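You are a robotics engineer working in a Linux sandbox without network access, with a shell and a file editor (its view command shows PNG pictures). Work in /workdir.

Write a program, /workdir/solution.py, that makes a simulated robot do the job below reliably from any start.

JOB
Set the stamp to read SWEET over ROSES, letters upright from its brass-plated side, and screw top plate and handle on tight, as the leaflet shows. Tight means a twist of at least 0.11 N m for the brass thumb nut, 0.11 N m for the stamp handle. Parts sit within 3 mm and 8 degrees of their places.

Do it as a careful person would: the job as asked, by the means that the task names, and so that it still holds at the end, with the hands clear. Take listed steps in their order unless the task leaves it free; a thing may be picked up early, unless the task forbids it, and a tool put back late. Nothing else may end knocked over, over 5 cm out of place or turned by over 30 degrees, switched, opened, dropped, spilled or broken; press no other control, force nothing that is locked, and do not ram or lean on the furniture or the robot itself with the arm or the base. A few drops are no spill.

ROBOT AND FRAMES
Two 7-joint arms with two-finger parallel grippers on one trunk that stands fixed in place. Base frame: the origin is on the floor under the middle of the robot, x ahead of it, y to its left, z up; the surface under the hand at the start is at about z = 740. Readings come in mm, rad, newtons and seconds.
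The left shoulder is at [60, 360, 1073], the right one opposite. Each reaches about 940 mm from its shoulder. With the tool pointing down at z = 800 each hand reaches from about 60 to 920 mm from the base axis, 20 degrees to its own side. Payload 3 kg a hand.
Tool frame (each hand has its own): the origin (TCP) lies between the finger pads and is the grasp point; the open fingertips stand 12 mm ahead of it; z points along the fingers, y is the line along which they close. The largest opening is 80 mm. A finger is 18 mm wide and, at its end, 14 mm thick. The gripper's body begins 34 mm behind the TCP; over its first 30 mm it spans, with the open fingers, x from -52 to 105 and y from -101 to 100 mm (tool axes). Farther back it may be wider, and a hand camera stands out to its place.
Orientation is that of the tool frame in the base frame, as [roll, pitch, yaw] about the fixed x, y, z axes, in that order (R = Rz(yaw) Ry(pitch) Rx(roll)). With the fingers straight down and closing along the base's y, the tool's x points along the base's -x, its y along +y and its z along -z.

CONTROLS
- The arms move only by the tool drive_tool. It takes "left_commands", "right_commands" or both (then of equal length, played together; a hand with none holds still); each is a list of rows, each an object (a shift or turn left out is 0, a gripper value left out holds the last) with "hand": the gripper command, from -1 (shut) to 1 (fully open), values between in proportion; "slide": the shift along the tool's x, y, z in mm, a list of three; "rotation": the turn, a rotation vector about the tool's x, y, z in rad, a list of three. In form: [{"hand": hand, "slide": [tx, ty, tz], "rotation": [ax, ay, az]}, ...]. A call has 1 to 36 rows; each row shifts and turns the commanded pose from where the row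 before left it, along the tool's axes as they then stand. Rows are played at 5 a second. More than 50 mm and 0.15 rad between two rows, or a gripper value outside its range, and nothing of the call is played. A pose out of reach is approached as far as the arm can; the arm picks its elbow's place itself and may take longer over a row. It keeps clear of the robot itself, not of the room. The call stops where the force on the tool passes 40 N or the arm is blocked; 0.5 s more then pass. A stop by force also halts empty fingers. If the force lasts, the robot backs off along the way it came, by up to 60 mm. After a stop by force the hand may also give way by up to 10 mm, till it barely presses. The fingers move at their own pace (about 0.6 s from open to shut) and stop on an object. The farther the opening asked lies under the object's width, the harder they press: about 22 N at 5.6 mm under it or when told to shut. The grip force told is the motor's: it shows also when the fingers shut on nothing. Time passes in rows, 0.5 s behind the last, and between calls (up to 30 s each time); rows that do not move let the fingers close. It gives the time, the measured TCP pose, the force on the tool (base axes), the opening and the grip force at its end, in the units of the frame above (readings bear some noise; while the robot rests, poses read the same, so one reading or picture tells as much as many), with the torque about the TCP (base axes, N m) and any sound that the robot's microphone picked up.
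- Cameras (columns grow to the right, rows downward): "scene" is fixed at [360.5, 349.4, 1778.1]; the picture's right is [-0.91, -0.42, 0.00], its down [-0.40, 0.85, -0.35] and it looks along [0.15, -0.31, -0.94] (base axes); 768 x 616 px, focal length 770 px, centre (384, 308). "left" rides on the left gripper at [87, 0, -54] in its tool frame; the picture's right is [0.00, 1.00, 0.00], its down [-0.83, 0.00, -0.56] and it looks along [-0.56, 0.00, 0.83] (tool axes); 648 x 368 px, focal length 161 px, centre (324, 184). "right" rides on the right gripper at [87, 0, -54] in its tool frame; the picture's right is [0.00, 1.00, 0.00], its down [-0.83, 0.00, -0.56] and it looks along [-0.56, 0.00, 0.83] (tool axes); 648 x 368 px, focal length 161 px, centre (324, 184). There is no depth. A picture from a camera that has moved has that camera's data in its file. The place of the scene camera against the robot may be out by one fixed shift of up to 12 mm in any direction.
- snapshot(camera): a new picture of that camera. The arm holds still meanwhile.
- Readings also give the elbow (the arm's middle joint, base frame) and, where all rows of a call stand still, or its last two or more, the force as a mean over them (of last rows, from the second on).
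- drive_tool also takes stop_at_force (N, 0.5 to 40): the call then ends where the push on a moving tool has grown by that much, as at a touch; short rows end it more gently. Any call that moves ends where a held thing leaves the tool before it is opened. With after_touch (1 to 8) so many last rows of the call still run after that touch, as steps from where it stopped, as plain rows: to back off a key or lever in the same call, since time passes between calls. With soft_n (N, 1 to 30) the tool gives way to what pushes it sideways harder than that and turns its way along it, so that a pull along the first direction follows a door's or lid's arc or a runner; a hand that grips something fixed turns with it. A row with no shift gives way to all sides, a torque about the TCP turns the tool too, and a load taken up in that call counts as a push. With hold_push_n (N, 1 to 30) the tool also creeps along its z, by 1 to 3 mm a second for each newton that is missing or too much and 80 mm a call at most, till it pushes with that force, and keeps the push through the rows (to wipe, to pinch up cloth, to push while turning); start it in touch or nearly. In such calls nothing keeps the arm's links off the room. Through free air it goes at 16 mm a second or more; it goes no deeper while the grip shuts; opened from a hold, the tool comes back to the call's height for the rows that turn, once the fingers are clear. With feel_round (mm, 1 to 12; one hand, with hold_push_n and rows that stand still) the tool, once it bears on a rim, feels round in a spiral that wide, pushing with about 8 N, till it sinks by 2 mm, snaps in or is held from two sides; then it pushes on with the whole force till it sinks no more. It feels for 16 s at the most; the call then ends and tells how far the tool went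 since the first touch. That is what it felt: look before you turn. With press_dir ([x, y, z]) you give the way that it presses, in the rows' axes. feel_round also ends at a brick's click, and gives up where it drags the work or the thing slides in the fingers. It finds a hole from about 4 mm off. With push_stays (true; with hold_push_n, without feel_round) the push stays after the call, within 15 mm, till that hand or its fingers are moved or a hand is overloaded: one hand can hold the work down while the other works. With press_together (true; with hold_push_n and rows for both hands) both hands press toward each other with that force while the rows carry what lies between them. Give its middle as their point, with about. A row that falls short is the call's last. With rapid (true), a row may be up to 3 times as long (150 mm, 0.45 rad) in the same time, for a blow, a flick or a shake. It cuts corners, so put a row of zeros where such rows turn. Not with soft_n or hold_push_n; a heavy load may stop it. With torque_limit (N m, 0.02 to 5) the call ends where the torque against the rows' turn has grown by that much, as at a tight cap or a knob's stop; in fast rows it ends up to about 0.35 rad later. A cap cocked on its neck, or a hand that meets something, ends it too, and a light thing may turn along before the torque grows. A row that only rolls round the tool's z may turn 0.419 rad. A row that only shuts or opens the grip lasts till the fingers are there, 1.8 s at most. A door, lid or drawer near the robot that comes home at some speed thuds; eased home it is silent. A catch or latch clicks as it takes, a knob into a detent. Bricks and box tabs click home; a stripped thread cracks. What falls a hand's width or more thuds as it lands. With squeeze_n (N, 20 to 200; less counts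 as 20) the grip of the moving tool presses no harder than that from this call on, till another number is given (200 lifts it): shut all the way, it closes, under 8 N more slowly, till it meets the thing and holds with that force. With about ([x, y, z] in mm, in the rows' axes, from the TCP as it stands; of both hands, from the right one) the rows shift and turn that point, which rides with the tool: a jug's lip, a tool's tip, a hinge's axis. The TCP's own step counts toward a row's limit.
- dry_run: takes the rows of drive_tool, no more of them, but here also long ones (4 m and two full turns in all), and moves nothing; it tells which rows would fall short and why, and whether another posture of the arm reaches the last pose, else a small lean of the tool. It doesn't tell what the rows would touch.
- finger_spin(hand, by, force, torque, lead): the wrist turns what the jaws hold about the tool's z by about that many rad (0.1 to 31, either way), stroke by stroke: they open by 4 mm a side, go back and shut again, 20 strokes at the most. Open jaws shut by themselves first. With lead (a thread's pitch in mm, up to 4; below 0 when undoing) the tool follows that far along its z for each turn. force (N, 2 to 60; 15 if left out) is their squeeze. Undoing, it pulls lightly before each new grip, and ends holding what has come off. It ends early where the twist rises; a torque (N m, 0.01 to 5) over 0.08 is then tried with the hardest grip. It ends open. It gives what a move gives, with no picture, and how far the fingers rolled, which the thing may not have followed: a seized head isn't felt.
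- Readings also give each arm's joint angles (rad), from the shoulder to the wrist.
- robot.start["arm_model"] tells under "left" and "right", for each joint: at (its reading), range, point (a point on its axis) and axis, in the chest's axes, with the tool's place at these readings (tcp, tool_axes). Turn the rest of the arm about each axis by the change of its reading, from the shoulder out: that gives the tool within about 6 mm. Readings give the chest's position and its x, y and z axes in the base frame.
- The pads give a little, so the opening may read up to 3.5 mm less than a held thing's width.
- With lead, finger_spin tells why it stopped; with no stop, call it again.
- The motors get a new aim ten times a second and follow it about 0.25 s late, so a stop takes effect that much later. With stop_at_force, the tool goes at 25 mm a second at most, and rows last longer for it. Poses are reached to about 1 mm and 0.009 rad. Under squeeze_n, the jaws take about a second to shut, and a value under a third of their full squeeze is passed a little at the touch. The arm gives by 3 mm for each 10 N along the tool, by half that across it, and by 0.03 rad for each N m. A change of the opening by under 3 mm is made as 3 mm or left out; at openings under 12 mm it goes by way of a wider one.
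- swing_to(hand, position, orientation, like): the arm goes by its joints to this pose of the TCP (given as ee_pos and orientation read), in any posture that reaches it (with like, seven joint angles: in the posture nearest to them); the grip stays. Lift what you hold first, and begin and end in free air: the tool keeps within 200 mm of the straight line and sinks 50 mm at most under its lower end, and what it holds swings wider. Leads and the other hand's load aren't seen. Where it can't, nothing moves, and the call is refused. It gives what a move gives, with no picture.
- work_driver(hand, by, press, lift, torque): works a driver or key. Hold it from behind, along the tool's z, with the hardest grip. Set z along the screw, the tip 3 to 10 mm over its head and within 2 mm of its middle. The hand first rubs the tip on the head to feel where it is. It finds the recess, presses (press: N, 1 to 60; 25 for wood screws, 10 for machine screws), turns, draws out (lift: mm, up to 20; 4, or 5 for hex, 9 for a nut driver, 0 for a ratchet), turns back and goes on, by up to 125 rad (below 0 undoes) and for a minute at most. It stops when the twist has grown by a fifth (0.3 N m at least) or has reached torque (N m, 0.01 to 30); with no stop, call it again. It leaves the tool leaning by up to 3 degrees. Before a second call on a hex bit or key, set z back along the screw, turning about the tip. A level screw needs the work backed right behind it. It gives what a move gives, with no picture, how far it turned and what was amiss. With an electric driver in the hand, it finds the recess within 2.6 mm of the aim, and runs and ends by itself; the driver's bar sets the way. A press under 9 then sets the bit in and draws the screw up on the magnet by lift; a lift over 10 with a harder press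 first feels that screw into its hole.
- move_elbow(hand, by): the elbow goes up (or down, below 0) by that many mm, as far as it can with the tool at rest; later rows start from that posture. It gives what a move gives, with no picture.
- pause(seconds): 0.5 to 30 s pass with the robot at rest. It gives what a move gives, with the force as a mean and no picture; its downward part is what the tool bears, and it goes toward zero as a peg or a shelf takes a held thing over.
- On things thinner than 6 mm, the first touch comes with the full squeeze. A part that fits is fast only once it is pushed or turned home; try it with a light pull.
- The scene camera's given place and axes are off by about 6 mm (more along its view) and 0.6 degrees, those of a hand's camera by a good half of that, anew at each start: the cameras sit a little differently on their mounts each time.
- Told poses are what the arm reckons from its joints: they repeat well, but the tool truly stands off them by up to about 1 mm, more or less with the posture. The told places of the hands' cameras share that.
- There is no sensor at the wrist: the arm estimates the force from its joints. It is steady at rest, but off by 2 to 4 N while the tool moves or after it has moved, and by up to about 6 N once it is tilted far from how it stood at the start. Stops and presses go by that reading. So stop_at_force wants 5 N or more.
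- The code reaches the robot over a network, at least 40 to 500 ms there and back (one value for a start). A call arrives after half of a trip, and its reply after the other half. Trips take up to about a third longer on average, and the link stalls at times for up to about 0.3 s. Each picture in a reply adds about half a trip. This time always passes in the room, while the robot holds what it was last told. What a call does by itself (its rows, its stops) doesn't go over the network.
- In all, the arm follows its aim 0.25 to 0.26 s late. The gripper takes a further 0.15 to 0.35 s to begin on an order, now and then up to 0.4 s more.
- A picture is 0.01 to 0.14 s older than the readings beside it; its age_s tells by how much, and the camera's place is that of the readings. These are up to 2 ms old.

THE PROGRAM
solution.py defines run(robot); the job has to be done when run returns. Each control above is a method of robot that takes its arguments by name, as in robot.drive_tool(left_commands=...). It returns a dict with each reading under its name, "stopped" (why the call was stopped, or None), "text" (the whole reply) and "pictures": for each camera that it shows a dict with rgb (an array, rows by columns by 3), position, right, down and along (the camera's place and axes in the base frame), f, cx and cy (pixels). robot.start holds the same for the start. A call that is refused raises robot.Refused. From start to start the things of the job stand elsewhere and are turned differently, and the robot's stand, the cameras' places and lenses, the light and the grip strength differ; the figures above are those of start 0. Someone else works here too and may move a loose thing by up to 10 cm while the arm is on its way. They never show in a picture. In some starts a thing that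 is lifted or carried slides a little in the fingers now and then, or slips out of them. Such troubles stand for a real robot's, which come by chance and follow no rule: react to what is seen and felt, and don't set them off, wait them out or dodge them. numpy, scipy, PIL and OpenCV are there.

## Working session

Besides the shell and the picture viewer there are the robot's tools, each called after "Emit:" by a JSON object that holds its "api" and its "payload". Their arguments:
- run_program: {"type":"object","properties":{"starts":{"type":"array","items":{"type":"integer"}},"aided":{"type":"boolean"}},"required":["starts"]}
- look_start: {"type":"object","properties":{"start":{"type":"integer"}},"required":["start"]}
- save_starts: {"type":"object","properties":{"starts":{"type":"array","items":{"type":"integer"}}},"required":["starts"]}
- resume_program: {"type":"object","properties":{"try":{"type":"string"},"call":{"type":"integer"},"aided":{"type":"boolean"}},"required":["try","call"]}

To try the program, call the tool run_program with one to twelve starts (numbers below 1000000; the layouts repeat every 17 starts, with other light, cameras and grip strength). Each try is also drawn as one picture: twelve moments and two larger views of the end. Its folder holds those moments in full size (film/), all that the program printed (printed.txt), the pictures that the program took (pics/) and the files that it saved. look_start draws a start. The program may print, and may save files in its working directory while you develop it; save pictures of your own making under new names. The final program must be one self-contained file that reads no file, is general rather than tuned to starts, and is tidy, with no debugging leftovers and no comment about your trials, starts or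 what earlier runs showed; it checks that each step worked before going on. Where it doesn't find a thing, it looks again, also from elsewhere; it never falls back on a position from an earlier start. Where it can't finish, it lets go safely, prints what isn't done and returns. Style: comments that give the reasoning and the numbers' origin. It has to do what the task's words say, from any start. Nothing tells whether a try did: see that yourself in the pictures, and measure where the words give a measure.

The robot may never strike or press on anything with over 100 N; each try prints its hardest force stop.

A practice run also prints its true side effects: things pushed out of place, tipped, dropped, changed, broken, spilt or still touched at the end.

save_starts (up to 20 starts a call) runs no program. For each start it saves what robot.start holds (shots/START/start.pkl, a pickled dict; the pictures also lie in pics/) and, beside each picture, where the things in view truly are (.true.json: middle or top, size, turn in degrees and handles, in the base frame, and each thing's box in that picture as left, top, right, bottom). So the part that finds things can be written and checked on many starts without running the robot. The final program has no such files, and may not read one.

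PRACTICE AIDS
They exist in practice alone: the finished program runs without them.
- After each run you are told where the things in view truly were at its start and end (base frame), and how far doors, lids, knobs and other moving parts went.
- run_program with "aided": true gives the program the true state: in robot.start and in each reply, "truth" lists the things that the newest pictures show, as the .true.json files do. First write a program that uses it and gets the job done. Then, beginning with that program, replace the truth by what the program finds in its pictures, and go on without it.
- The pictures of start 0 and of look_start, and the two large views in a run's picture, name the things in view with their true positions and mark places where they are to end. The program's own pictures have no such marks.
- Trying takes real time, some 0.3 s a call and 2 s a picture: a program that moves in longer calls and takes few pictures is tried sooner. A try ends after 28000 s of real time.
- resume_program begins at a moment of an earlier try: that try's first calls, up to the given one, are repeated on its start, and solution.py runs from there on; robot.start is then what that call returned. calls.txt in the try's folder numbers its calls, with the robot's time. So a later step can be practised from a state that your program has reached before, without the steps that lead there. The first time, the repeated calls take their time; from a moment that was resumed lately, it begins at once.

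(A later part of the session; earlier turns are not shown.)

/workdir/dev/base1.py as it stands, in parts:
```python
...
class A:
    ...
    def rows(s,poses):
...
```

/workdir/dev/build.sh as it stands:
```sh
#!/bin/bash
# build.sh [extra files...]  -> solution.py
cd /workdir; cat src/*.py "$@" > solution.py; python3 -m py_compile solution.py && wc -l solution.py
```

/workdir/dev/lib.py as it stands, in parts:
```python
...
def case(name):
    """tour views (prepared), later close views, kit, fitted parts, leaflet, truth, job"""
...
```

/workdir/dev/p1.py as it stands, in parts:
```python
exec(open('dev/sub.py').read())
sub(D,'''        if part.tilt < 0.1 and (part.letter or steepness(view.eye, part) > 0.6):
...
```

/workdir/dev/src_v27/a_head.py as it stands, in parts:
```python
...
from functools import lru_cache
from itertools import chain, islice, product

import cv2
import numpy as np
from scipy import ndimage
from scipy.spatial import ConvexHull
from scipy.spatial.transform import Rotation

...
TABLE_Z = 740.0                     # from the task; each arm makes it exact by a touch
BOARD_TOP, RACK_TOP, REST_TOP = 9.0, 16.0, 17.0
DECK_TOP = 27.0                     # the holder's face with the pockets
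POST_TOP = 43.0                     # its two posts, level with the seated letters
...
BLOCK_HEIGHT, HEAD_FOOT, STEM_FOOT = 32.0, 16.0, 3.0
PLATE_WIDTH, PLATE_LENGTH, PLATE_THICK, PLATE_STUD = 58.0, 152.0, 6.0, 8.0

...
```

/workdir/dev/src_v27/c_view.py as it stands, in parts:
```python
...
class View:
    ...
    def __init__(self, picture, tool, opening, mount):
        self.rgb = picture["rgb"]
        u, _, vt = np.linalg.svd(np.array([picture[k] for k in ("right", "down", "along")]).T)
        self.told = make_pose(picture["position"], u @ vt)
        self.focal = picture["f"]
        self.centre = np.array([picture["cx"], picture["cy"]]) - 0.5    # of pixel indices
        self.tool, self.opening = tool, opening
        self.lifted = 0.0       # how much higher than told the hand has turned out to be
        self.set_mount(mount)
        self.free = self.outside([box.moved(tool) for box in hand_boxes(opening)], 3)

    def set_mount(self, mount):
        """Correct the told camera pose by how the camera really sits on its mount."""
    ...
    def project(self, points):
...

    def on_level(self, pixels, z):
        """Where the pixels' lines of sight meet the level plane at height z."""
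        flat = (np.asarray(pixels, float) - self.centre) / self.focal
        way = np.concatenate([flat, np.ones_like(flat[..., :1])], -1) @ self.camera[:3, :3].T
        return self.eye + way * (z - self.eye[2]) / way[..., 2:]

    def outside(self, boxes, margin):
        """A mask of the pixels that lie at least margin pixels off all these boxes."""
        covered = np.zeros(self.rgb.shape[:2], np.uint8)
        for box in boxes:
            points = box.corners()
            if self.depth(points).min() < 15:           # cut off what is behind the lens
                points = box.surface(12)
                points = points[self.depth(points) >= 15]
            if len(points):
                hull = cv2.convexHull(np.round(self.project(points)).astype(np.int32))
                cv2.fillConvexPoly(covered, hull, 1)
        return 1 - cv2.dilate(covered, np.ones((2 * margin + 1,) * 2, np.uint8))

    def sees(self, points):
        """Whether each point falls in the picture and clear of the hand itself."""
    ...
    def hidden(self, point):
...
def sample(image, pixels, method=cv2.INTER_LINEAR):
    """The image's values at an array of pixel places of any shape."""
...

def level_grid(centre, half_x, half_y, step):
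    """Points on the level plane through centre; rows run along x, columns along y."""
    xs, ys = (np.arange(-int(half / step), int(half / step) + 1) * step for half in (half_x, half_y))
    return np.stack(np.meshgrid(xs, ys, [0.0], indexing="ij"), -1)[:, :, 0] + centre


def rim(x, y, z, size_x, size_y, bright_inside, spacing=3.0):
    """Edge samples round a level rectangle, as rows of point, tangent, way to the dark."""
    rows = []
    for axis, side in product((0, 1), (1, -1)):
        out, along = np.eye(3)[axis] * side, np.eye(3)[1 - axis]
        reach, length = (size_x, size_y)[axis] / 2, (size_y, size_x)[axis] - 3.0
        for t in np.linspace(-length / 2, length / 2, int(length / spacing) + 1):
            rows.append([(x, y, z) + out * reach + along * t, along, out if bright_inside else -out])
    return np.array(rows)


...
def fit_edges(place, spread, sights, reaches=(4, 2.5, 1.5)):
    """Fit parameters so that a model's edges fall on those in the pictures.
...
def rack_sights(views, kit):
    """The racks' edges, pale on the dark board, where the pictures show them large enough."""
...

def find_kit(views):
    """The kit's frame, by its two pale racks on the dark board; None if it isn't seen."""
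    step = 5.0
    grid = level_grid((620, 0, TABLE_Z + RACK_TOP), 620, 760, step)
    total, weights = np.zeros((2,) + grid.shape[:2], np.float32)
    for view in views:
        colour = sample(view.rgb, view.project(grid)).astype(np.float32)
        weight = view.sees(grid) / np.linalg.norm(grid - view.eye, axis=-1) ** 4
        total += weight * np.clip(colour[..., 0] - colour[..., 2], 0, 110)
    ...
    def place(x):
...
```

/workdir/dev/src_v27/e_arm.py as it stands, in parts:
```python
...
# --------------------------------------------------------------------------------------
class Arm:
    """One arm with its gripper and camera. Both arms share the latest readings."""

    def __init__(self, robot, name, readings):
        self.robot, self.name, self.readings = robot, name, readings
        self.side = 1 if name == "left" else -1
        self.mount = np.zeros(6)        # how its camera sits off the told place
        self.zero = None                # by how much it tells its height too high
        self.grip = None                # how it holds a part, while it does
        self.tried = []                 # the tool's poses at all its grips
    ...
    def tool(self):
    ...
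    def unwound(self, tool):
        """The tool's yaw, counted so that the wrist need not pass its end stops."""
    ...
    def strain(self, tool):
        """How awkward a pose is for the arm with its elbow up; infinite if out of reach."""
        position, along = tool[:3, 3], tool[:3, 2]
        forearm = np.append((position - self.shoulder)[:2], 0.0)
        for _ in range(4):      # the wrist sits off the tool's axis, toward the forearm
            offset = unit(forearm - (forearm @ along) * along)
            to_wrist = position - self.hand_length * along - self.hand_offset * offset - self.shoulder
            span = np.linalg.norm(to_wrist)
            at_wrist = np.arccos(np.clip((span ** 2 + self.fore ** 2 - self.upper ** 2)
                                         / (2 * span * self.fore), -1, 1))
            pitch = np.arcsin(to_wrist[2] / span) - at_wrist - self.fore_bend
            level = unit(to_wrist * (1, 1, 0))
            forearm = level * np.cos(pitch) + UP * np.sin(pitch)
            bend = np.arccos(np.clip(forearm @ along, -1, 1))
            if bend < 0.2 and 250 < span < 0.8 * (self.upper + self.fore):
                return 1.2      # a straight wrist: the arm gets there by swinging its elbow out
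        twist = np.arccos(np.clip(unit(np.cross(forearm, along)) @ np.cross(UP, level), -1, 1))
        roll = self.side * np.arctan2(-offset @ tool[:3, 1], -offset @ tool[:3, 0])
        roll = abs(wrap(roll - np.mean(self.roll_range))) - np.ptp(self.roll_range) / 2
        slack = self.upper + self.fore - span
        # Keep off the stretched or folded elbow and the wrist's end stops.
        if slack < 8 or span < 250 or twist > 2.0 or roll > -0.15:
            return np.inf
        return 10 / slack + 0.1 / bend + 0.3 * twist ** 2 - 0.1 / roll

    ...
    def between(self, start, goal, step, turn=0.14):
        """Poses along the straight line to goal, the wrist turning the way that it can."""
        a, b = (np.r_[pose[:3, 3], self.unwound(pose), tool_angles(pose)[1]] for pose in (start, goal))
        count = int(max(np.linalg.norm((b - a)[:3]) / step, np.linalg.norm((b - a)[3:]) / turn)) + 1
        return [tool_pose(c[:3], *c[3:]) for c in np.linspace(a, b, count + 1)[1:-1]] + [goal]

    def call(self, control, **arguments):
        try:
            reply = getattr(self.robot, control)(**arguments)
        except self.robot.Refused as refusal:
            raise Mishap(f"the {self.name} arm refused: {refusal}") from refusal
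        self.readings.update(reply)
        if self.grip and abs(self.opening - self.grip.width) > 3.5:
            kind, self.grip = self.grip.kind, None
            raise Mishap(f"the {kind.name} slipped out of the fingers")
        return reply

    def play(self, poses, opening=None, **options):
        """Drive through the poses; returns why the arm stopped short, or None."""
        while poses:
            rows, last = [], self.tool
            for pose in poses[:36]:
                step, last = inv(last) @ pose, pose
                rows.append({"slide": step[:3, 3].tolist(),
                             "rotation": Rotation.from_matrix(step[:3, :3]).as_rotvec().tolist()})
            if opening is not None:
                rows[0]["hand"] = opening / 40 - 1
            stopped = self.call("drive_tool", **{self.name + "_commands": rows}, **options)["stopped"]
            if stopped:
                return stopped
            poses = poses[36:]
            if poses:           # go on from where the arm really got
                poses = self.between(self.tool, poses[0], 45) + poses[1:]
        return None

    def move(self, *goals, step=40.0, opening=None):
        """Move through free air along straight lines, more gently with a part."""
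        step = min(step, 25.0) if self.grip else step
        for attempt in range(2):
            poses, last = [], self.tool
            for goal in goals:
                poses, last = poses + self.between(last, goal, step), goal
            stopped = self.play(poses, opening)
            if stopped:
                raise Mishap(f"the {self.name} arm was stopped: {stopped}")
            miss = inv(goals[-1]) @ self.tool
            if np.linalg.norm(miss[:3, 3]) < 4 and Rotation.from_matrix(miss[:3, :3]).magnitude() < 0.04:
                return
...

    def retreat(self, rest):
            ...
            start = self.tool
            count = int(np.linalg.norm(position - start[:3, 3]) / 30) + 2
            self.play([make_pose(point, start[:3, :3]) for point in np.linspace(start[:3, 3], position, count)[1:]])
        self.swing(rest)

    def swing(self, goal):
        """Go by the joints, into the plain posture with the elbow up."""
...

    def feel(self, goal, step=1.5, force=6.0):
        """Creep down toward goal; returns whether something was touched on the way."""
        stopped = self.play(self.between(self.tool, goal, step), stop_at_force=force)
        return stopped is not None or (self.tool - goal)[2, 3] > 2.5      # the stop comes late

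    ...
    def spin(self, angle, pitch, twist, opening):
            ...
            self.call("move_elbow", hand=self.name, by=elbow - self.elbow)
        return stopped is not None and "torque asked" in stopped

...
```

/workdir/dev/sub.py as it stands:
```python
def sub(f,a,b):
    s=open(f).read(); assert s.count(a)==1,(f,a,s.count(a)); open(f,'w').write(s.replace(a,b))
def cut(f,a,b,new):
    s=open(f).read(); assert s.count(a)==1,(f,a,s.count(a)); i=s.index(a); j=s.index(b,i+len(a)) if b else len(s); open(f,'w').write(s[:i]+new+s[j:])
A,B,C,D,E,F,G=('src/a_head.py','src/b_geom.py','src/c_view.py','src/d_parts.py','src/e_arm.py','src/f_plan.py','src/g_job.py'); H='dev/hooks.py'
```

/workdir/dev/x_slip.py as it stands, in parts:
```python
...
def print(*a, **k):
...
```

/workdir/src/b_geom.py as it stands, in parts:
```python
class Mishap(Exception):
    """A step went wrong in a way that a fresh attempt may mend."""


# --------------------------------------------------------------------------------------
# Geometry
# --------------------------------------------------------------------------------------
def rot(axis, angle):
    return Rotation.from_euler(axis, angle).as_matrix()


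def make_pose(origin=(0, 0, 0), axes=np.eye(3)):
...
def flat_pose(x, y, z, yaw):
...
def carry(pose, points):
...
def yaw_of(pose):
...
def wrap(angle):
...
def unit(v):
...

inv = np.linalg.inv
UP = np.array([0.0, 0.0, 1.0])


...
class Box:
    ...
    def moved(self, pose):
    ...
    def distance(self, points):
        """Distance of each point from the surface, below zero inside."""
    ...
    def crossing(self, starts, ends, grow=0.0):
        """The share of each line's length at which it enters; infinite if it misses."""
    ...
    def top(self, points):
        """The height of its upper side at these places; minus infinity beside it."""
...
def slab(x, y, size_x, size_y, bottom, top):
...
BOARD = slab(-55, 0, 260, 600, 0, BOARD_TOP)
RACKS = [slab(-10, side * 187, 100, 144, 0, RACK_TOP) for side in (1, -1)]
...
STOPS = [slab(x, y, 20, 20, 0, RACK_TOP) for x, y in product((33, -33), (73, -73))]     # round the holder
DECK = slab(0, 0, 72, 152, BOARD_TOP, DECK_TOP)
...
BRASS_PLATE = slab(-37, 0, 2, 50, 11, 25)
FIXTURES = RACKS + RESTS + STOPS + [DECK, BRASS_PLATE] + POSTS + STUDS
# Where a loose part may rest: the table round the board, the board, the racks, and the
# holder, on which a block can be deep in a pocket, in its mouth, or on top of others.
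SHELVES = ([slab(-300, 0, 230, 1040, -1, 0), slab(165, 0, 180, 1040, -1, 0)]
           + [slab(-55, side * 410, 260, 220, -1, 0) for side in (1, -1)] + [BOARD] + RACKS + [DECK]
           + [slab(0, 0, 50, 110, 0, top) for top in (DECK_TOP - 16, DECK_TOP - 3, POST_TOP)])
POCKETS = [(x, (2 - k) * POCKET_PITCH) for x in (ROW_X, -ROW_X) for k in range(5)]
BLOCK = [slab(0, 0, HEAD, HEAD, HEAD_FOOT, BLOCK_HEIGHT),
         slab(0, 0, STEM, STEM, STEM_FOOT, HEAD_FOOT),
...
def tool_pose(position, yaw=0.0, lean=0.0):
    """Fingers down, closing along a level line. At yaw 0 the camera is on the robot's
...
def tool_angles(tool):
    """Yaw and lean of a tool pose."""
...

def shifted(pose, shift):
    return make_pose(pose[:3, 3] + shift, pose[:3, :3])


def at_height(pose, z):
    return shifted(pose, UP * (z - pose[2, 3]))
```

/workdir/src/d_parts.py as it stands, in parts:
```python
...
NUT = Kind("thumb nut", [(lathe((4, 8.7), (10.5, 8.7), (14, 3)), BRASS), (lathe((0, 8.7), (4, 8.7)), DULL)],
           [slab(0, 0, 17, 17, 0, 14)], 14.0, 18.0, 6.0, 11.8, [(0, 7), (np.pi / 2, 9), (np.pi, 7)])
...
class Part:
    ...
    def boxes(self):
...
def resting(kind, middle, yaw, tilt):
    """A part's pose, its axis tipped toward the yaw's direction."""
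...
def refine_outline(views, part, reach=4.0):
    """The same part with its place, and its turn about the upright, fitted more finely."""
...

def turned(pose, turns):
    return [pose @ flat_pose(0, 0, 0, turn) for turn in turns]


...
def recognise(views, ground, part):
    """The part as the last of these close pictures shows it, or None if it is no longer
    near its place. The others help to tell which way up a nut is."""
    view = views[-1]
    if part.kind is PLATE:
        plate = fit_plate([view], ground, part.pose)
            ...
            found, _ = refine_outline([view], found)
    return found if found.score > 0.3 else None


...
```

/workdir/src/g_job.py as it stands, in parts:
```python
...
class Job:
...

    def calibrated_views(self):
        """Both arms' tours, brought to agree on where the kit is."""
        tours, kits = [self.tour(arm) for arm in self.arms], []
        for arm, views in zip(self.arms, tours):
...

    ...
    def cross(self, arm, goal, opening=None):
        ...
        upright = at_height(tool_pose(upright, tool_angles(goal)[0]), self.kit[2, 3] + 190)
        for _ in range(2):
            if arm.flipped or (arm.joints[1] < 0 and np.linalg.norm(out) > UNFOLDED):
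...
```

View /workdir/viz/a.png

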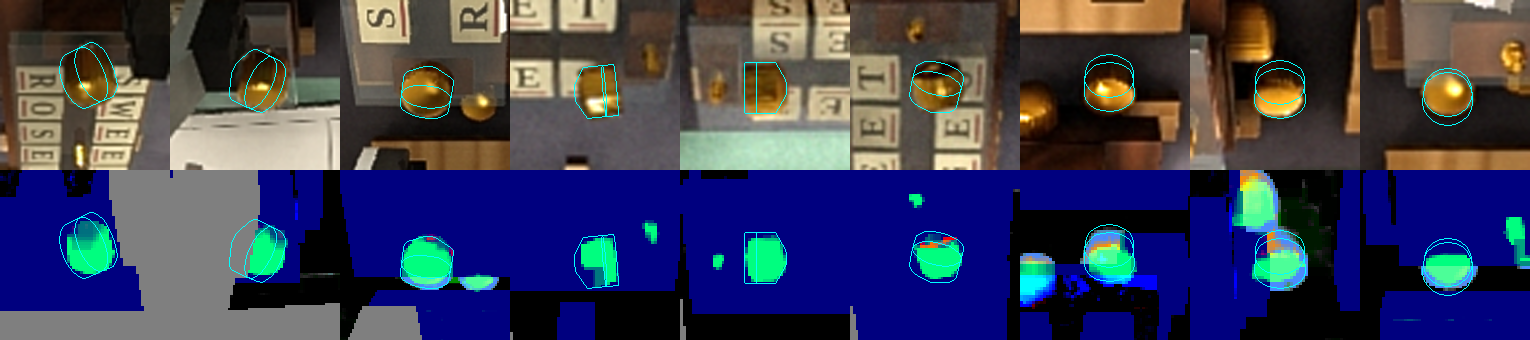

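```bash
cd /workdir && export OMP_NUM_THREADS=1 OPENBLAS_NUM_THREADS=1 && cat > /tmp/e.py <<'E'
exec(open('dev/sub.py').read())
sub(D,'''    near its place. The others help to tell which way up a nut is."""
    view = views[-1]
''','''    near its place. The others help to tell which way up a nut is."""
    view = ([view for view in views if not view.hidden(part.middle)] or views)[-1]
''')
sub(D,"    return found if found.score > 0.3 else None\n","    # Before the holder, only a nut's bright side shows; but nothing else is like it.\n    return found if found.score > (0.12 if part.kind is NUT else 0.3) else None\n")
E
python3 /tmp/e.py; cat > /tmp/p.py <<'E'
# ghost nuts in close views
exec(open('dev/lib.py').read())
rng=np.random.default_rng(0); G=[]
for name in ['029_start74_848','029_start70_1093','029_start72_1463','026_start86_9999','026_start88_9999','026_start92_9999']:
    VV,X,kit,fitted,lf,T,j=case(name); J=[b.moved(kit) for b in [BOARD]+FIXTURES]+[b for q in fitted for b in q.boxes()]
    for v in X[:14]:
        for _ in range(8):
            p=v.tool[:3,3]+np.r_[rng.uniform(-25,25,2),0]; p[2]=max([740]+[b.top(p) for b in J])+7
            d=min((np.linalg.norm(p-t['centre']),t['name']) for t in T)
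            if min(np.linalg.norm(p-t['centre']) for t in T if 'nut' in t['name'])>30 and d[0]>22: G.append((round(refine_outline([v],Part(NUT,resting(NUT,p,0,0)),8)[0].score,2),np.round(carry(inv(kit),p)).tolist(),d[1][-5:],round(d[0])))
print(len(G),sorted(G)[-6:])
E
python3 /tmp/p.py
```

```text
165 [(np.float64(0.07), [47.0, -208.0, 16.0], 'block', 22), (np.float64(0.08), [-0.0, -275.0, 16.0], 'block', 33), (np.float64(0.08), [54.0, -200.0, 16.0], 'block', 26), (np.float64(0.09), [-137.0, -178.0, 16.0], 'block', 22), (np.float64(0.11), [-141.0, -183.0, 16.0], 'block', 24), (np.float64(0.11), [-139.0, -170.0, 16.0], 'block', 27)]
```

```bash
cd /workdir && sed -i 's/(0.12 if part.kind is NUT else 0.3)/(0.15 if part.kind is NUT else 0.3)/' src/d_parts.py && dev/build.sh && (python3 -m pyflakes solution.py || python3 -m flake8 --version || python3 -m pylint --version) 2>&1 | tail -3; awk 'length>100' solution.py | wc -l; awk 'length>110' solution.py | wc -l; python3 - <<'E'
import ast,re,collections
s=open('/workdir/solution.py').read(); t=ast.parse(s)
names=collections.Counter(re.findall(r'[A-Za-z_]\w*',re.sub(r'#.*','',s)))
defs=set()
for n in ast.walk(t):
    if isinstance(n,(ast.FunctionDef,ast.ClassDef)): defs.add(n.name)
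    if isinstance(n,ast.Name) and isinstance(n.ctx,ast.Store): defs.add(n.id)
    if isinstance(n,ast.Attribute) and isinstance(n.ctx,ast.Store): defs.add(n.attr)
    if isinstance(n,ast.alias): defs.add(n.asname or n.name)
print([d for d in defs if names[d]<2])
for f in ast.walk(t):
    if isinstance(f,ast.FunctionDef):
        st={n.id for n in ast.walk(f) if isinstance(n,ast.Name) and isinstance(n.ctx,ast.Store)}|{a.arg for a in f.args.args}
        ld={n.id for n in ast.walk(f) if isinstance(n,ast.Name) and isinstance(n.ctx,ast.Load)}
        if st-ld-{'_','self'}: print(f.name,st-ld-{'_','self'})
print([f.name for f in ast.walk(t) if isinstance(f,ast.FunctionDef) and not ast.get_docstring(f) and f.end_lineno-f.lineno>4])
E
awk 'length>100 {print FILENAME": "FNR": "$0}' src/*.py | cut -c5-200 | head -120
```

```text
2039 solution.py
python3.13: No module named pyflakes
python3.13: No module named flake8
python3.13: No module named pylint
102
34
['PLATE_STUD', 'on_level', '__post_init__']
move {'attempt'}
['__init__', '__init__', 'call', '__init__', 'best_release', 'set_down', 'best_release', '__init__', 'look_out', 'park', 'put_down', 'do', 'work', 'finish']
b_geom.py: 106: STOPS = [slab(x, y, 20, 20, 0, RACK_TOP) for x, y in product((33, -33), (73, -73))]     # round the holder
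c_view.py: 62:         return any(box.distance(point) > 3 and box.crossing(self.eye, point) < 1 for box in self.screens)
c_view.py: 73:     return values.reshape((-1,) + image.shape[2:])[:count].reshape(pixels.shape[:-1] + image.shape[2:])
c_view.py: 78:     xs, ys = (np.arange(-int(half / step), int(half / step) + 1) * step for half in (half_x, half_y))
c_view.py: 89:             rows.append([(x, y, z) + out * reach + along * t, along, out if bright_inside else -out])
c_view.py: 97:     along, dark = (view.project(points + 0.1 * edges[:, k] @ pose[:3, :3].T) - pixels for k in (1, 2))
c_view.py: 121:     return pixels + normals * (steps[inner] + between / 4)[:, None], (best == inner) & (peak > least)
c_view.py: 206:         guess = max((m for m in matches if abs(wrap(m[1] - best_yaw - turn)) < 0.2), key=lambda m: m[0])[2]
d_parts.py: 30: NUT = Kind("thumb nut", [(lathe((4, 8.7), (10.5, 8.7), (14, 3)), BRASS), (lathe((0, 8.7), (4, 8.7)), DULL)],
d_parts.py: 69:     points = kind.boxes[0].corners() if kind is PLATE else np.vstack([points for points, _ in kind.pieces])
d_parts.py: 85:     return sorted(showing, key=lambda view: -(view.eye - point)[2] / np.linalg.norm(view.eye - point) ** 3)[:count]
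d_parts.py: 89: BOX_SIDES = np.array([(0, 1, 3, 2), (4, 5, 7, 6), (0, 1, 5, 4), (2, 3, 7, 6), (0, 2, 6, 4), (1, 3, 7, 5)])
d_parts.py: 109:     return doubled(np.dstack([down, -across])) / (strongest + 0.05)[..., None]      # grain reaches 0.02
d_parts.py: 126:     warmth += 0.25 * ((view.rgb[..., 0] > 248) & (warmth > 0.05))       # overexposure pales the wood
d_parts.py: 127:     halfway = np.clip(0.45 * cv2.dilate(warmth, np.ones((5, 5), np.uint8)), 0.14, 0.33)   # up a blurred edge
d_parts.py: 129:                                   (warmth - halfway, redness - 0.52, redness - 0.72, yellowness - 0.8))
d_parts.py: 135:     holder = ndimage.binary_erosion(holder, iterations=2) & (view.free * view.outside(fitted, 2) > 0)
d_parts.py: 138:         before_fixtures[WOOD][holder] = np.clip((paler - np.percentile(paler, 40) - 0.11) / 0.06, -1, 1)
d_parts.py: 142:     pictured = [Box(box.low + 25 * UP, box.high, box.pose) for box in leaflet[:1]]      # over its margin
d_parts.py: 143:     view.evidence = np.dstack([view.evidence, edge_evidence(view)]) * (view.free * view.outside(pictured, 2))[..., None]
d_parts.py: 156:     colours, edges = (np.zeros((size[1] * fine, size[0] * fine, depth), np.float32) for depth in (3, 2))
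d_parts.py: 160:         cv2.fillConvexPoly(colours, cv2.convexHull(outline), (weights * np.eye(4)[colour, :3]).tolist(), shift=4)
d_parts.py: 166:             for start, end, way in zip(starts.tolist(), ends.tolist(), doubled(unit(1.0 * ends - starts))):
d_parts.py: 168:     return np.dstack([cv2.resize(layer, size, interpolation=cv2.INTER_AREA) for layer in (colours, edges)]), corner
d_parts.py: 176:         cut[top - corner[1]:bottom - corner[1], left - corner[0]:right - corner[0]] = image[top:bottom, left:right]
d_parts.py: 214:         part, total = match_outline(views, part.kind, pivoted(part, UP, (0,) if round_about else turns),
d_parts.py: 223:     return [pivot @ small_pose(np.r_[0, 0, 0, axis * turn]) @ inv(pivot) @ part.pose for turn in turns]
d_parts.py: 232:             part, total = match_outline(views, part.kind, pivoted(part, axis, size * np.linspace(-0.3, 0.3, 5)), shifts)
d_parts.py: 277:     paper = cv2.morphologyEx(cv2.GaussianBlur(patch, (0, 0), 0.5 / step), cv2.MORPH_CLOSE, np.ones((size, size), np.uint8))
d_parts.py: 322:         around, middle = (np.log(sample(view.rgb, view.project(shifts + carry(nut.pose, lathe((0, radius)))))[..., :2].mean(2) + 4)
d_parts.py: 324:         total, weights = total + weight * (np.percentile(around, 20, axis=1) - middle[:, 0]), weights + weight
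d_parts.py: 332:     for tilt, height in NUT.rests[::1 if len(views) > 1 else 2]:        # one view can't tell a lying one
d_parts.py: 333:         options += [match_outline(views, NUT, [resting(NUT, (*nut.middle[:2], level + height), yaw, tilt)], level_shifts(4, 0.5))
d_parts.py: 376:     disc = (np.linalg.norm(level_grid((0, 0, 0), FACE_HALF, FACE_HALF, 1.0), axis=-1) < 9.3).astype(np.float32)
d_parts.py: 393:         readings = [read_block(near, flat_pose(*spot[:2], level, 0), 4, np.radians(np.arange(0, 360, 15)))
d_parts.py: 407:     present = np.mean([sample(view.evidence[..., :3], view.project(spot + shifts)) > 0.5 for view in near], (0, 1))
d_parts.py: 411:         for (tilt, height), level in product(kind.rests[:1 if kind is NUT else None], support_levels(shelves, spot)):
d_parts.py: 413:             poses = [resting(kind, (*spot[:2], level + height), yaw, tilt) for yaw in np.arange(0, span, 0.3)]
d_parts.py: 415:     options = [refine_outline(near, part) for part, _ in sorted(options, key=lambda option: -option[1])[:3]]
d_parts.py: 440:     promise = np.concatenate([ndimage.gaussian_filter(promise_at(views, grid, (1, 1, 3)), 1.5).ravel() for grid in grids])
d_parts.py: 453:     return mosaic(views, grid, lambda view, pixels: sample((view.evidence[..., :3] * np.float32(weights)).max(2), pixels))
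d_parts.py: 482:         pose = make_pose(middle, np.c_[across, np.cross(normal, across), normal]) @ make_pose(-UP * PLATE.height / 2)
d_parts.py: 503:             inner, outer = (sample(image, view.project(carry(pose, side + k * out))) for k in (-3, 3))
d_parts.py: 512:     promise = np.where(grids[..., 2] > ground.under(grids)[..., 2] + 5, promise_at(views, grids, (0.1, 1, 0.1)), -1)
d_parts.py: 519:         poses = [laid_down(ground, pose) for pose in turned(stud.pose, np.radians(np.arange(0, 180, 3)))]
d_parts.py: 523:             plate = fit_plate(near, ground, max(poses, key=lambda pose: outline_contrast(near, images, pose)))
d_parts.py: 524:             plate.score += 0.3 * stud.score     # the stud is thin: it scores from -0.5 up, glints under -0.8
d_parts.py: 553:         return fit_edges(lambda x: kit @ flat_pose(*x), spread, lambda _: [(view, red_of(view), 4.0, edges)], reaches)
d_parts.py: 569:                        else rim(x, y, DECK_TOP, POCKET, POCKET, False) for k, (x, y) in enumerate(POCKETS)])
d_parts.py: 571:                      lambda pose: [(view, red_of(view), 2.0, unhidden(view, pose, edges, screens))], (2.5, 1.5))
d_parts.py: 593:         if block.score > (LEGIBLE if part.tilt < 0.1 else 0.82):    # a lying block shows letters too
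d_parts.py: 640:     leaflet = [Box((-4, -half, 0), (150, half, LEAFLET_HEIGHT), pose @ make_pose(axes=rot("y", LEAFLET_LEAN))),
d_parts.py: 645:     taken = ndimage.binary_dilation(ndimage.distance_transform_edt(taken) * step > 24, iterations=10, mask=taken)
e_arm.py: 67:             to_wrist = position - self.hand_length * along - self.hand_offset * offset - self.shoulder
e_arm.py: 93:         a, b = (np.r_[pose[:3, 3], self.unwound(pose), tool_angles(pose)[1]] for pose in (start, goal))
e_arm.py: 118:             stopped = self.call("drive_tool", **{self.name + "_commands": rows}, **options)["stopped"]
e_arm.py: 137:             if np.linalg.norm(miss[:3, 3]) < 4 and Rotation.from_matrix(miss[:3, :3]).magnitude() < 0.04:
e_arm.py: 147:             self.play([make_pose(point, start[:3, :3]) for point in np.linspace(start[:3, 3], position, count)[1:]])
e_arm.py: 153:         like = [-self.side * heading, 0.25, 0.0, 2.1, 0.0, 0.8, self.side * (self.unwound(goal) - heading)]
e_arm.py: 154:         self.call("swing_to", hand=self.name, position=(goal[:3, 3] + UP * (self.zero or 0.0)).tolist(), like=like,
e_arm.py: 179:         stopped = self.call("finger_spin", hand=self.name, by=angle, lead=pitch, torque=twist)["stopped"]
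f_plan.py: 14:     return np.vstack([box.surface(float(np.clip(-box.high[2] / 7, 3, 14))) for box in hand_boxes(opening)])
f_plan.py: 23:     MARGINS = ((0, np.inf), (2, 6.0), (4, 2.0), (8, 0.6), (16, 0.15))     # room in mm, and the cost of less
f_plan.py: 60:         rough = (self.widened(self.heights, 24) + self.widened(-self.heights, 24) > 1) | (self.soft > 0)
f_plan.py: 105:         for y, (rise, cost), turn in product((0, -10, 10, -25, 25), ((-3, 0), (1.5, 0.5), (3, 2)), QUARTERS[1::2]):
f_plan.py: 107:             yield point, point[2] - 3 - 29 * abs(pose[2, 0]) + rise, yaw_of(pose) + turn, kind.width, cost + abs(y) / 20
f_plan.py: 108:     elif np.sin(part.tilt) > 0.5:       # lying: low down, across the axis if there is room, else end to end
f_plan.py: 111:         ways += [(kind.height / 2, turn, kind.height, 1.0) for turn in QUARTERS[1::2] if kind is not NUT]
f_plan.py: 114:             yield point, max(bottom + rise, point[2] - 11), np.arctan2(*pose[1::-1, 2]) + turn, width, cost + extra
f_plan.py: 138:     for (point, tips, yaw, width, cost), skew, lean in product(purchases(part, for_seating), skews, leans):
f_plan.py: 147:                 yield Grip(kind, shifted(tool, shift), hold, width, width + 2 * gap, cost + extra + (aside / 4) ** 2)
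f_plan.py: 153:     for yaw, off in product(np.arctan2(normal[1], normal[0]) + ALL_ROUND, (0, -0.15, 0.15, -0.3, 0.3)):
f_plan.py: 158:             yield Grip(PLATE, tool, inv(tool) @ plate.pose, 2 * STUD_RADIUS, 18.0, 1.0 + 5 * abs(off))
f_plan.py: 199:             options.append((effort(arm, relief, shifted(tool, 24 * UP), grip.width) + arm.strain(tool), tool))
f_plan.py: 215:         tool = shifted(tool, place - (*carry(pose, UP * kind.height / 2)[:2], lowest_point(kind, pose)))
f_plan.py: 227:             known[key] = sorted(product(places, ALL_ROUND), key=lambda spot: set_down(arm, grip, lean, *spot, 12)[0])
f_plan.py: 239:         choices = [(set_down(arm, grip, lean, *spot), extra) for lean, extra in leans if -0.8 < lean < 1.2
f_plan.py: 255:         costs = [relief.cramp(carry(pose, points)) + min(arm.strain(pose), 20) / 2 for pose in poses]
g_job.py: 42: SEATED = 2.5            # a touch is good to 1.6 mm; what isn't in its seat stands 4 mm or more higher
g_job.py: 49:         (-40, 187, 110, 0, 0.4), (0, 187, 110, 0, -0.4), (-10, 187, 110, -1.4, 0), (0, 20, 125, 0, 0))
g_job.py: 79:         boxes = [box.moved(self.kit) for box in [BOARD] + FIXTURES] + self.fitted_boxes() + self.leaflet
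g_job.py: 86:         return min(((arm, grip_pose(point, point[2], yaw, 0)) for arm, yaw in product(arms, ALL_ROUND)),
g_job.py: 114:             height = self.touch(*self.approach([arm], carry(self.kit, (-25, arm.side * y, RACK_TOP))), 40, 20)
g_job.py: 166:         if all(part.kind is not PLATE for part in fitted):      # blocks may lie on it, but not under it
g_job.py: 190:             points = np.vstack([points] + [box.surface(5) for box in Part(arm.grip.kind, arm.grip.hold).boxes()])
g_job.py: 232:         parts = ([part for part in self.loose if part.kind is step.kind and part.letter == step.letter]
g_job.py: 237:         ranks = [self.doubts(part) - 1.5 * (DECK.moved(self.kit).top(part.middle) > 0) for part in parts]
g_job.py: 239:         seating, part = min(((plan_seating(self.arms, self.relief(part), part, self.seat(step)), part)
g_job.py: 247:             shifting, other = min(((plan_shifting(self.arms, self.relief(other), other, self.kit), other)
g_job.py: 248:                                    for other in others), key=lambda option: option[0].cost, default=(seating, None))
g_job.py: 266:         if part.kind is NUT and (self.mishaps or part.tilt > 0.1):      # if it may have fallen, from all sides
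g_job.py: 272:                              for height in (HOVER, HOVER + 20, HOVER + 45) for other in leans), key=drawback)]
g_job.py: 288:         same = (np.linalg.norm(found.middle - part.middle) < 2.5 * slack and found.letter == part.letter
g_job.py: 291:         plan.grip.tool = tool_pose(carry(change, tool[:3, 3]) - views[-1].lifted * UP, yaw + yaw_of(change), lean)
g_job.py: 375:                   * bell(np.linalg.norm(places + 0.7 * aside[..., None] * home[:3, 0], axis=-1), 0.6))
g_job.py: 386:             belief *= ndimage.gaussian_filter(bell(height - bearing, 0.4), (0, 0.25 / step, 0.25 / step)) + 0.01
g_job.py: 387:             if height < fit.entered or belief[:, apart < fit.aparts[0] + 0.3].sum() > 0.95 * belief.sum():
g_job.py: 403:         arm.move(at_height(arm.tool, max(arm.tool[2, 3], tool[2, 3] + 18)), step=15)    # before the fingers shut
g_job.py: 411:         around = grip_pose(seat[:3, 3], seat[2, 3] + kind.height - kind.grip_depth + 1.5, *tool_angles(home))
g_job.py: 412:         reached = arm.grip is not None and arm.spin(2 * np.pi, PITCH, twist, opening)     # to catch the thread
g_job.py: 450:                     and part.tilt < limit and np.linalg.norm((part.middle - middle) / (4, 4, 10)) < 1
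g_job.py: 504:         print("Not done: " + ", ".join(left) + "." if left else "The stamp is set and screwed tight.")
```

```bash
cd /workdir && rm -rf dev/src_v28 && cp -r src dev/src_v28 && cat > /tmp/e.py <<'E'
exec(open('dev/sub.py').read())
sub(A,"from scipy.spatial import ConvexHull\n","from scipy.spatial import ConvexHull, QhullError\n")
sub(A,"PLATE_WIDTH, PLATE_LENGTH, PLATE_THICK, PLATE_STUD = 58.0, 152.0, 6.0, 8.0","PLATE_WIDTH, PLATE_LENGTH, PLATE_THICK = 58.0, 152.0, 6.0")
sub(A,'''    """A step went wrong in a way that a fresh attempt may mend."""
''','''    """A step went wrong in a way that a fresh attempt may mend."""


# A fit breaks down on a picture that shows too little; fresh pictures mend that as well.
TROUBLES = (Mishap, ValueError, IndexError, QhullError, cv2.error)
''')
sub(B,"inv = np.linalg.inv\nUP = np.array([0.0, 0.0, 1.0])\n",'''def circle(degrees, span=360):
    """Angles in rad, in steps of so many degrees."""
    return np.radians(np.arange(0, span, degrees))


def shifted(pose, shift):
    return make_pose(pose[:3, 3] + shift, pose[:3, :3])


def at_height(pose, z):
    return shifted(pose, UP * (z - pose[2, 3]))


def turned(pose, turns):
    """The pose turned about its own z by each of these angles."""
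    return [pose @ flat_pose(0, 0, 0, turn) for turn in turns]


def level_grid(centre, half_x, half_y, step):
    """Points on the level plane through centre; rows run along x, columns along y."""
    xs, ys = (np.arange(-int(half / step), int(half / step) + 1) for half in (half_x, half_y))
    return np.stack(np.meshgrid(xs, ys, [0.0], indexing="ij"), -1)[:, :, 0] * step + centre


def level_shifts(reach, step):
    return level_grid((0, 0, 0), reach, reach, step).reshape(-1, 3)


def cube_shifts(reach, step):
    return np.array(list(product(np.arange(-reach, reach + step / 2, step), repeat=3)))
''')
sub(B,"def rot(axis, angle):","inv, norm = np.linalg.inv, np.linalg.norm\nUP = np.array([0.0, 0.0, 1.0])\n\n\ndef rot(axis, angle):")
cut(B,"\n\ndef shifted(pose, shift):\n    return make_pose(pose[:3, 3] + shift, pose[:3, :3])\n\n\ndef at_height(pose, z):\n    return shifted(pose, UP * (z - pose[2, 3]))\n"+"\n\ndef turned","\n\ndef level_grid","@@KEEP@@")
s=open(B).read(); i=s.index("\n\ndef shifted(pose, shift):"); s=s[:i]
s=s.replace("@@KEEP@@",'''

def shifted(pose, shift):
    return make_pose(pose[:3, 3] + shift, pose[:3, :3])


def at_height(pose, z):
    return shifted(pose, UP * (z - pose[2, 3]))


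def turned(pose, turns):
    """The pose turned about its own z by each of these angles."""
    return [pose @ flat_pose(0, 0, 0, turn) for turn in turns]
'''); open(B,'w').write(s)
sub(B,"STOPS = [slab(x, y, 20, 20, 0, RACK_TOP) for x, y in product((33, -33), (73, -73))]     # round the holder","CORNER_STOPS = [slab(x, y, 20, 20, 0, RACK_TOP) for x, y in product((33, -33), (73, -73))]")
sub(B,"RESTS + STOPS +","RESTS + CORNER_STOPS +")
cut(B,"SHELVES = ([slab","POCKETS =",'''SHELVES = ([slab(-300, 0, 230, 1040, -1, 0), slab(165, 0, 180, 1040, -1, 0)]
           + [slab(-55, side * 410, 260, 220, -1, 0) for side in (1, -1)]
           + [BOARD] + RACKS + [DECK]
           + [slab(0, 0, 50, 110, 0, top) for top in (DECK_TOP - 16, DECK_TOP - 3, POST_TOP)])
''')
# ---- c_view
cut(C,"    def on_level(","    def outside(","")
sub(C,"        self.set_mount(mount)\n        self.free","        self.evidence, self.screens = None, []      # see weigh_colours\n        self.set_mount(mount)\n        self.free")
sub(C,"        return any(box.distance(point) > 3 and box.crossing(self.eye, point) < 1 for box in self.screens)",'''        """Whether the holder, or what is fitted to it, stands before a point."""
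        return any(box.distance(point) > 3 and box.crossing(self.eye, point) < 1
                   for box in self.screens)''')
cut(C,"    return values.reshape((-1,) + image.shape[2:])","\n\ndef rim(",'''    channels = image.shape[2:]
    return values.reshape((-1,) + channels)[:count].reshape(pixels.shape[:-1] + channels)
''')
sub(C,"            rows.append([(x, y, z) + out * reach + along * t, along, out if bright_inside else -out])","            point = (x, y, z) + out * reach + along * t\n            rows.append([point, along, out if bright_inside else -out])")
sub(C,"    along, dark = (view.project(points + 0.1 * edges[:, k] @ pose[:3, :3].T) - pixels for k in (1, 2))","    along, dark = (view.project(points + 0.1 * edges[:, k] @ pose[:3, :3].T) - pixels\n                   for k in (1, 2))")
sub(C,"    return pixels + normals * (steps[inner] + between / 4)[:, None], (best == inner) & (peak > least)","    clear = (best == inner) & (peak > least)\n    return pixels + normals * (steps[inner] + between / 4)[:, None], clear")
cut(C,"def find_kit(views):","\n\ndef calibrate",'''def board_matches(views):
    """For each yaw, how well the board's pattern fits the pictures at best, and where.

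    Red less blue is high on wood and near zero on the grey board and the green mat.
    """
    step = 5.0
    grid = level_grid((620, 0, TABLE_Z + RACK_TOP), 620, 760, step)     # all within reach
    total, weights = np.zeros((2,) + grid.shape[:2], np.float32)
    for view in views:
        colour = sample(view.rgb, view.project(grid)).astype(np.float32)
        weight = view.sees(grid) / norm(grid - view.eye, axis=-1) ** 4
        total += weight * np.clip(colour[..., 0] - colour[..., 2], 0, 110)
        weights += weight
    warmth = total / np.maximum(weights, 1e-20)

    def summed(image, kernel):
        return cv2.filter2D(image, -1, kernel.astype(np.float32), borderType=cv2.BORDER_CONSTANT)

    patch = level_grid((0, 0, 5), 350, 350, step)
    for yaw in circle(3) - np.pi:
        local = patch @ rot("z", yaw)
        board = BOARD.distance(local) < 0
        racks = np.any([rack.distance(local) < 0 for rack in RACKS], 0)
        pattern = np.where(board, racks + 0.5 * (DECK.distance(local + 10 * UP) < 0), 0)
        pattern = np.where(board, pattern - pattern[board].mean(), 0).astype(np.float32)
        variance = summed(warmth ** 2, board) - summed(warmth, board) ** 2 / board.sum()
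        variance = np.maximum(variance, 25.0 * board.sum())     # an even patch matches nothing
        score = summed(warmth, pattern) / np.sqrt(variance * (pattern ** 2).sum())
        x, y, _ = grid[np.unravel_index(score.argmax(), score.shape)]
        yield score.max(), flat_pose(x, y, TABLE_Z, yaw)


def find_kit(views):
    """The kit's frame, by its two pale racks on the dark board; None if it isn't seen."""
    guesses = [pose for _, pose in sorted(board_matches(views), key=first, reverse=True)]
    fits = []
    for turn in (0, np.pi):     # the outline is nearly the same either way; the holes decide
        guess = next(pose for pose in guesses
                     if abs(wrap(yaw_of(pose) - yaw_of(guesses[0]) - turn)) < 0.2)
        x, share = fit_edges(lambda x: guess @ flat_pose(*x), (15, 15, 4, 0.05),
                             lambda kit: rack_sights(views, kit), (6, 5, 4, 3, 2))
        fits.append((share, guess @ flat_pose(*x)))
    share, kit = max(fits, key=first)
    return kit if share > 0.3 else None
''')
sub(A,"from itertools import chain, islice, product\n","from itertools import chain, islice, product\nfrom operator import itemgetter\n")
sub(B,"inv, norm = np.linalg.inv, np.linalg.norm\n","inv, norm = np.linalg.inv, np.linalg.norm\nfirst, second = itemgetter(0), itemgetter(1)        # keys for ranking pairs\n")
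# ---- e_arm
cut(E,'''        """How awkward a pose is''','''            span = np.linalg.norm(to_wrist)''','''        """How awkward a pose is for the arm with its elbow up; infinite if out of reach.

        Upper arm and forearm make a triangle in the upright plane through the wrist.
        """
        position, along = tool[:3, 3] - self.shoulder, tool[:3, 2]
        forearm = position * (1, 1, 0)
        for _ in range(4):      # the wrist sits off the tool's axis, toward the forearm
            offset = unit(forearm - (forearm @ along) * along)
            to_wrist = position - self.hand_length * along - self.hand_offset * offset
''')
cut(E,'''        """Poses along the straight line''','''        return [tool_pose(c[:3]''','''        """Poses along the straight line to goal, the wrist turning the way that it can.
        The steps keep within a row's limits of 50 mm and 0.15 rad."""
        a, b = (np.r_[pose[:3, 3], self.unwound(pose), tool_angles(pose)[1]]
                for pose in (start, goal))
        count = int(max(norm((b - a)[:3]) / step, norm((b - a)[3:]) / turn)) + 1
''')
sub(E,"    def call(self, control, **arguments):\n",'    def call(self, control, **arguments):\n        """Use a control, take over its readings and check that a held part is still there."""\n')
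sub(E,'''            stopped = self.call("drive_tool", **{self.name + "_commands": rows}, **options)["stopped"]
            if stopped:
                return stopped
''','''            reply = self.call("drive_tool", **{self.name + "_commands": rows}, **options)
            if reply["stopped"]:
                return reply["stopped"]
''')
sub(E,"for pose in poses[:36]:","for pose in poses[:ROWS]:"); sub(E,"poses = poses[36:]","poses = poses[ROWS:]")
sub(E,"class Arm:\n","ROWS = 36       # in one call, at most\n\n\nclass Arm:\n")
sub(E,"        for attempt in range(2):","        for _ in range(2):")
sub(E,"            if np.linalg.norm(miss[:3, 3]) < 4 and Rotation.from_matrix(miss[:3, :3]).magnitude() < 0.04:","            if norm(miss[:3, 3]) < 4 and Rotation.from_matrix(miss[:3, :3]).magnitude() < 0.04:")
cut(E,"            count = int(np.linalg.norm(position - start","        self.swing(rest)",'''            points = np.linspace(start[:3, 3], position, int(norm(position - start[:3, 3]) / 30) + 2)
            self.play([make_pose(point, start[:3, :3]) for point in points[1:]])
'''.replace("points = np.linspace(start[:3, 3], position, int(norm(position - start[:3, 3]) / 30) + 2)","count = int(norm(position - start[:3, 3]) / 30) + 2\n            points = np.linspace(start[:3, 3], position, count)"))
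cut(E,"        like = [-self.side * heading","\n    def feel(",'''        roll = self.side * (self.unwound(goal) - heading)
        self.call("swing_to", hand=self.name,
                  position=(goal[:3, 3] + UP * (self.zero or 0.0)).tolist(),
                  orientation=Rotation.from_matrix(goal[:3, :3]).as_euler("xyz").tolist(),
                  like=[-self.side * heading, 0.25, 0.0, 2.1, 0.0, 0.8, roll])
''')
sub(E,'''        stopped = self.call("finger_spin", hand=self.name, by=angle, lead=pitch, torque=twist)["stopped"]''','''        reply = self.call("finger_spin", hand=self.name, by=angle, lead=pitch, torque=twist)''')
sub(E,'''        return stopped is not None and "torque asked" in stopped''','''        return "torque asked" in (reply["stopped"] or "")''')
sub(E,'''        """Creep down toward goal; returns whether something was touched on the way."""''','''        """Creep down toward goal; returns whether something was touched on the way.
        The force reads up to 4 N off while the tool moves, hence the limit."""''')
for f in (B,C,E):
    s=open(f).read().replace("inv, norm = np.linalg.inv, np.linalg.norm","@@").replace("np.linalg.norm(","norm(").replace("@@","inv, norm = np.linalg.inv, np.linalg.norm"); open(f,'w').write(s.rstrip('\n')+'\n')
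s=open(E).read(); open(E,'w').write('\n'+s if not s.startswith('\n\n') else s)
E
python3 /tmp/e.py; awk 'length>100 {print FILENAME": "FNR": "$0}' src/[abce]*.py; tail -12 src/b_geom.py; grep -c "def shifted\|def at_height" src/b_geom.py
```

```text
src/b_geom.py: 106: STOPS = [slab(x, y, 20, 20, 0, RACK_TOP) for x, y in product((33, -33), (73, -73))]     # round the holder
src/c_view.py: 62:         return any(box.distance(point) > 3 and box.crossing(self.eye, point) < 1 for box in self.screens)
src/c_view.py: 73:     return values.reshape((-1,) + image.shape[2:])[:count].reshape(pixels.shape[:-1] + image.shape[2:])
src/c_view.py: 78:     xs, ys = (np.arange(-int(half / step), int(half / step) + 1) * step for half in (half_x, half_y))
src/c_view.py: 89:             rows.append([(x, y, z) + out * reach + along * t, along, out if bright_inside else -out])
src/c_view.py: 97:     along, dark = (view.project(points + 0.1 * edges[:, k] @ pose[:3, :3].T) - pixels for k in (1, 2))
src/c_view.py: 121:     return pixels + normals * (steps[inner] + between / 4)[:, None], (best == inner) & (peak > least)
src/c_view.py: 206:         guess = max((m for m in matches if abs(wrap(m[1] - best_yaw - turn)) < 0.2), key=lambda m: m[0])[2]
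src/e_arm.py: 67:             to_wrist = position - self.hand_length * along - self.hand_offset * offset - self.shoulder
src/e_arm.py: 93:         a, b = (np.r_[pose[:3, 3], self.unwound(pose), tool_angles(pose)[1]] for pose in (start, goal))
src/e_arm.py: 118:             stopped = self.call("drive_tool", **{self.name + "_commands": rows}, **options)["stopped"]
src/e_arm.py: 137:             if np.linalg.norm(miss[:3, 3]) < 4 and Rotation.from_matrix(miss[:3, :3]).magnitude() < 0.04:
src/e_arm.py: 147:             self.play([make_pose(point, start[:3, :3]) for point in np.linspace(start[:3, 3], position, count)[1:]])
src/e_arm.py: 153:         like = [-self.side * heading, 0.25, 0.0, 2.1, 0.0, 0.8, self.side * (self.unwound(goal) - heading)]
src/e_arm.py: 154:         self.call("swing_to", hand=self.name, position=(goal[:3, 3] + UP * (self.zero or 0.0)).tolist(), like=like,
src/e_arm.py: 179:         stopped = self.call("finger_spin", hand=self.name, by=angle, lead=pitch, torque=twist)["stopped"]
    yaw = np.arctan2(-tool[0, 1], tool[1, 1])
    along = DOWN @ rot("z", -yaw) @ tool[:3, 2]
    return float(yaw), float(np.arctan2(along[0], along[2]))


def shifted(pose, shift):
    return make_pose(pose[:3, 3] + shift, pose[:3, :3])


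def at_height(pose, z):
    return shifted(pose, UP * (z - pose[2, 3]))

2Traceback (most recent call last):
  File "/tmp/e.py", line 4, in <module>
    sub(A,'''    """A step went wrong in a way that a fresh attempt may mend."""
    ~~~^^^^^^^^^^^^^^^^^^^^^^^^^^^^^^^^^^^^^^^^^^^^^^^^^^^^^^^^^^^^^^^^^^^^^^^^^
    ''','''    """A step went wrong in a way that a fresh attempt may mend."""
    ^^^^^^^^^^^^^^^^^^^^^^^^^^^^^^^^^^^^^^^^^^^^^^^^^^^^^^^^^^^^^^^^^^^^^^^^^^
    ...<3 lines>...
    TROUBLES = (Mishap, ValueError, IndexError, QhullError, cv2.error)
    ^^^^^^^^^^^^^^^^^^^^^^^^^^^^^^^^^^^^^^^^^^^^^^^^^^^^^^^^^^^^^^^^^^
    ''')
    ^^^^
  File "<string>", line 2, in sub
AssertionError: ('src/a_head.py', '    """A step went wrong in a way that a fresh attempt may mend."""\n', 0)
```

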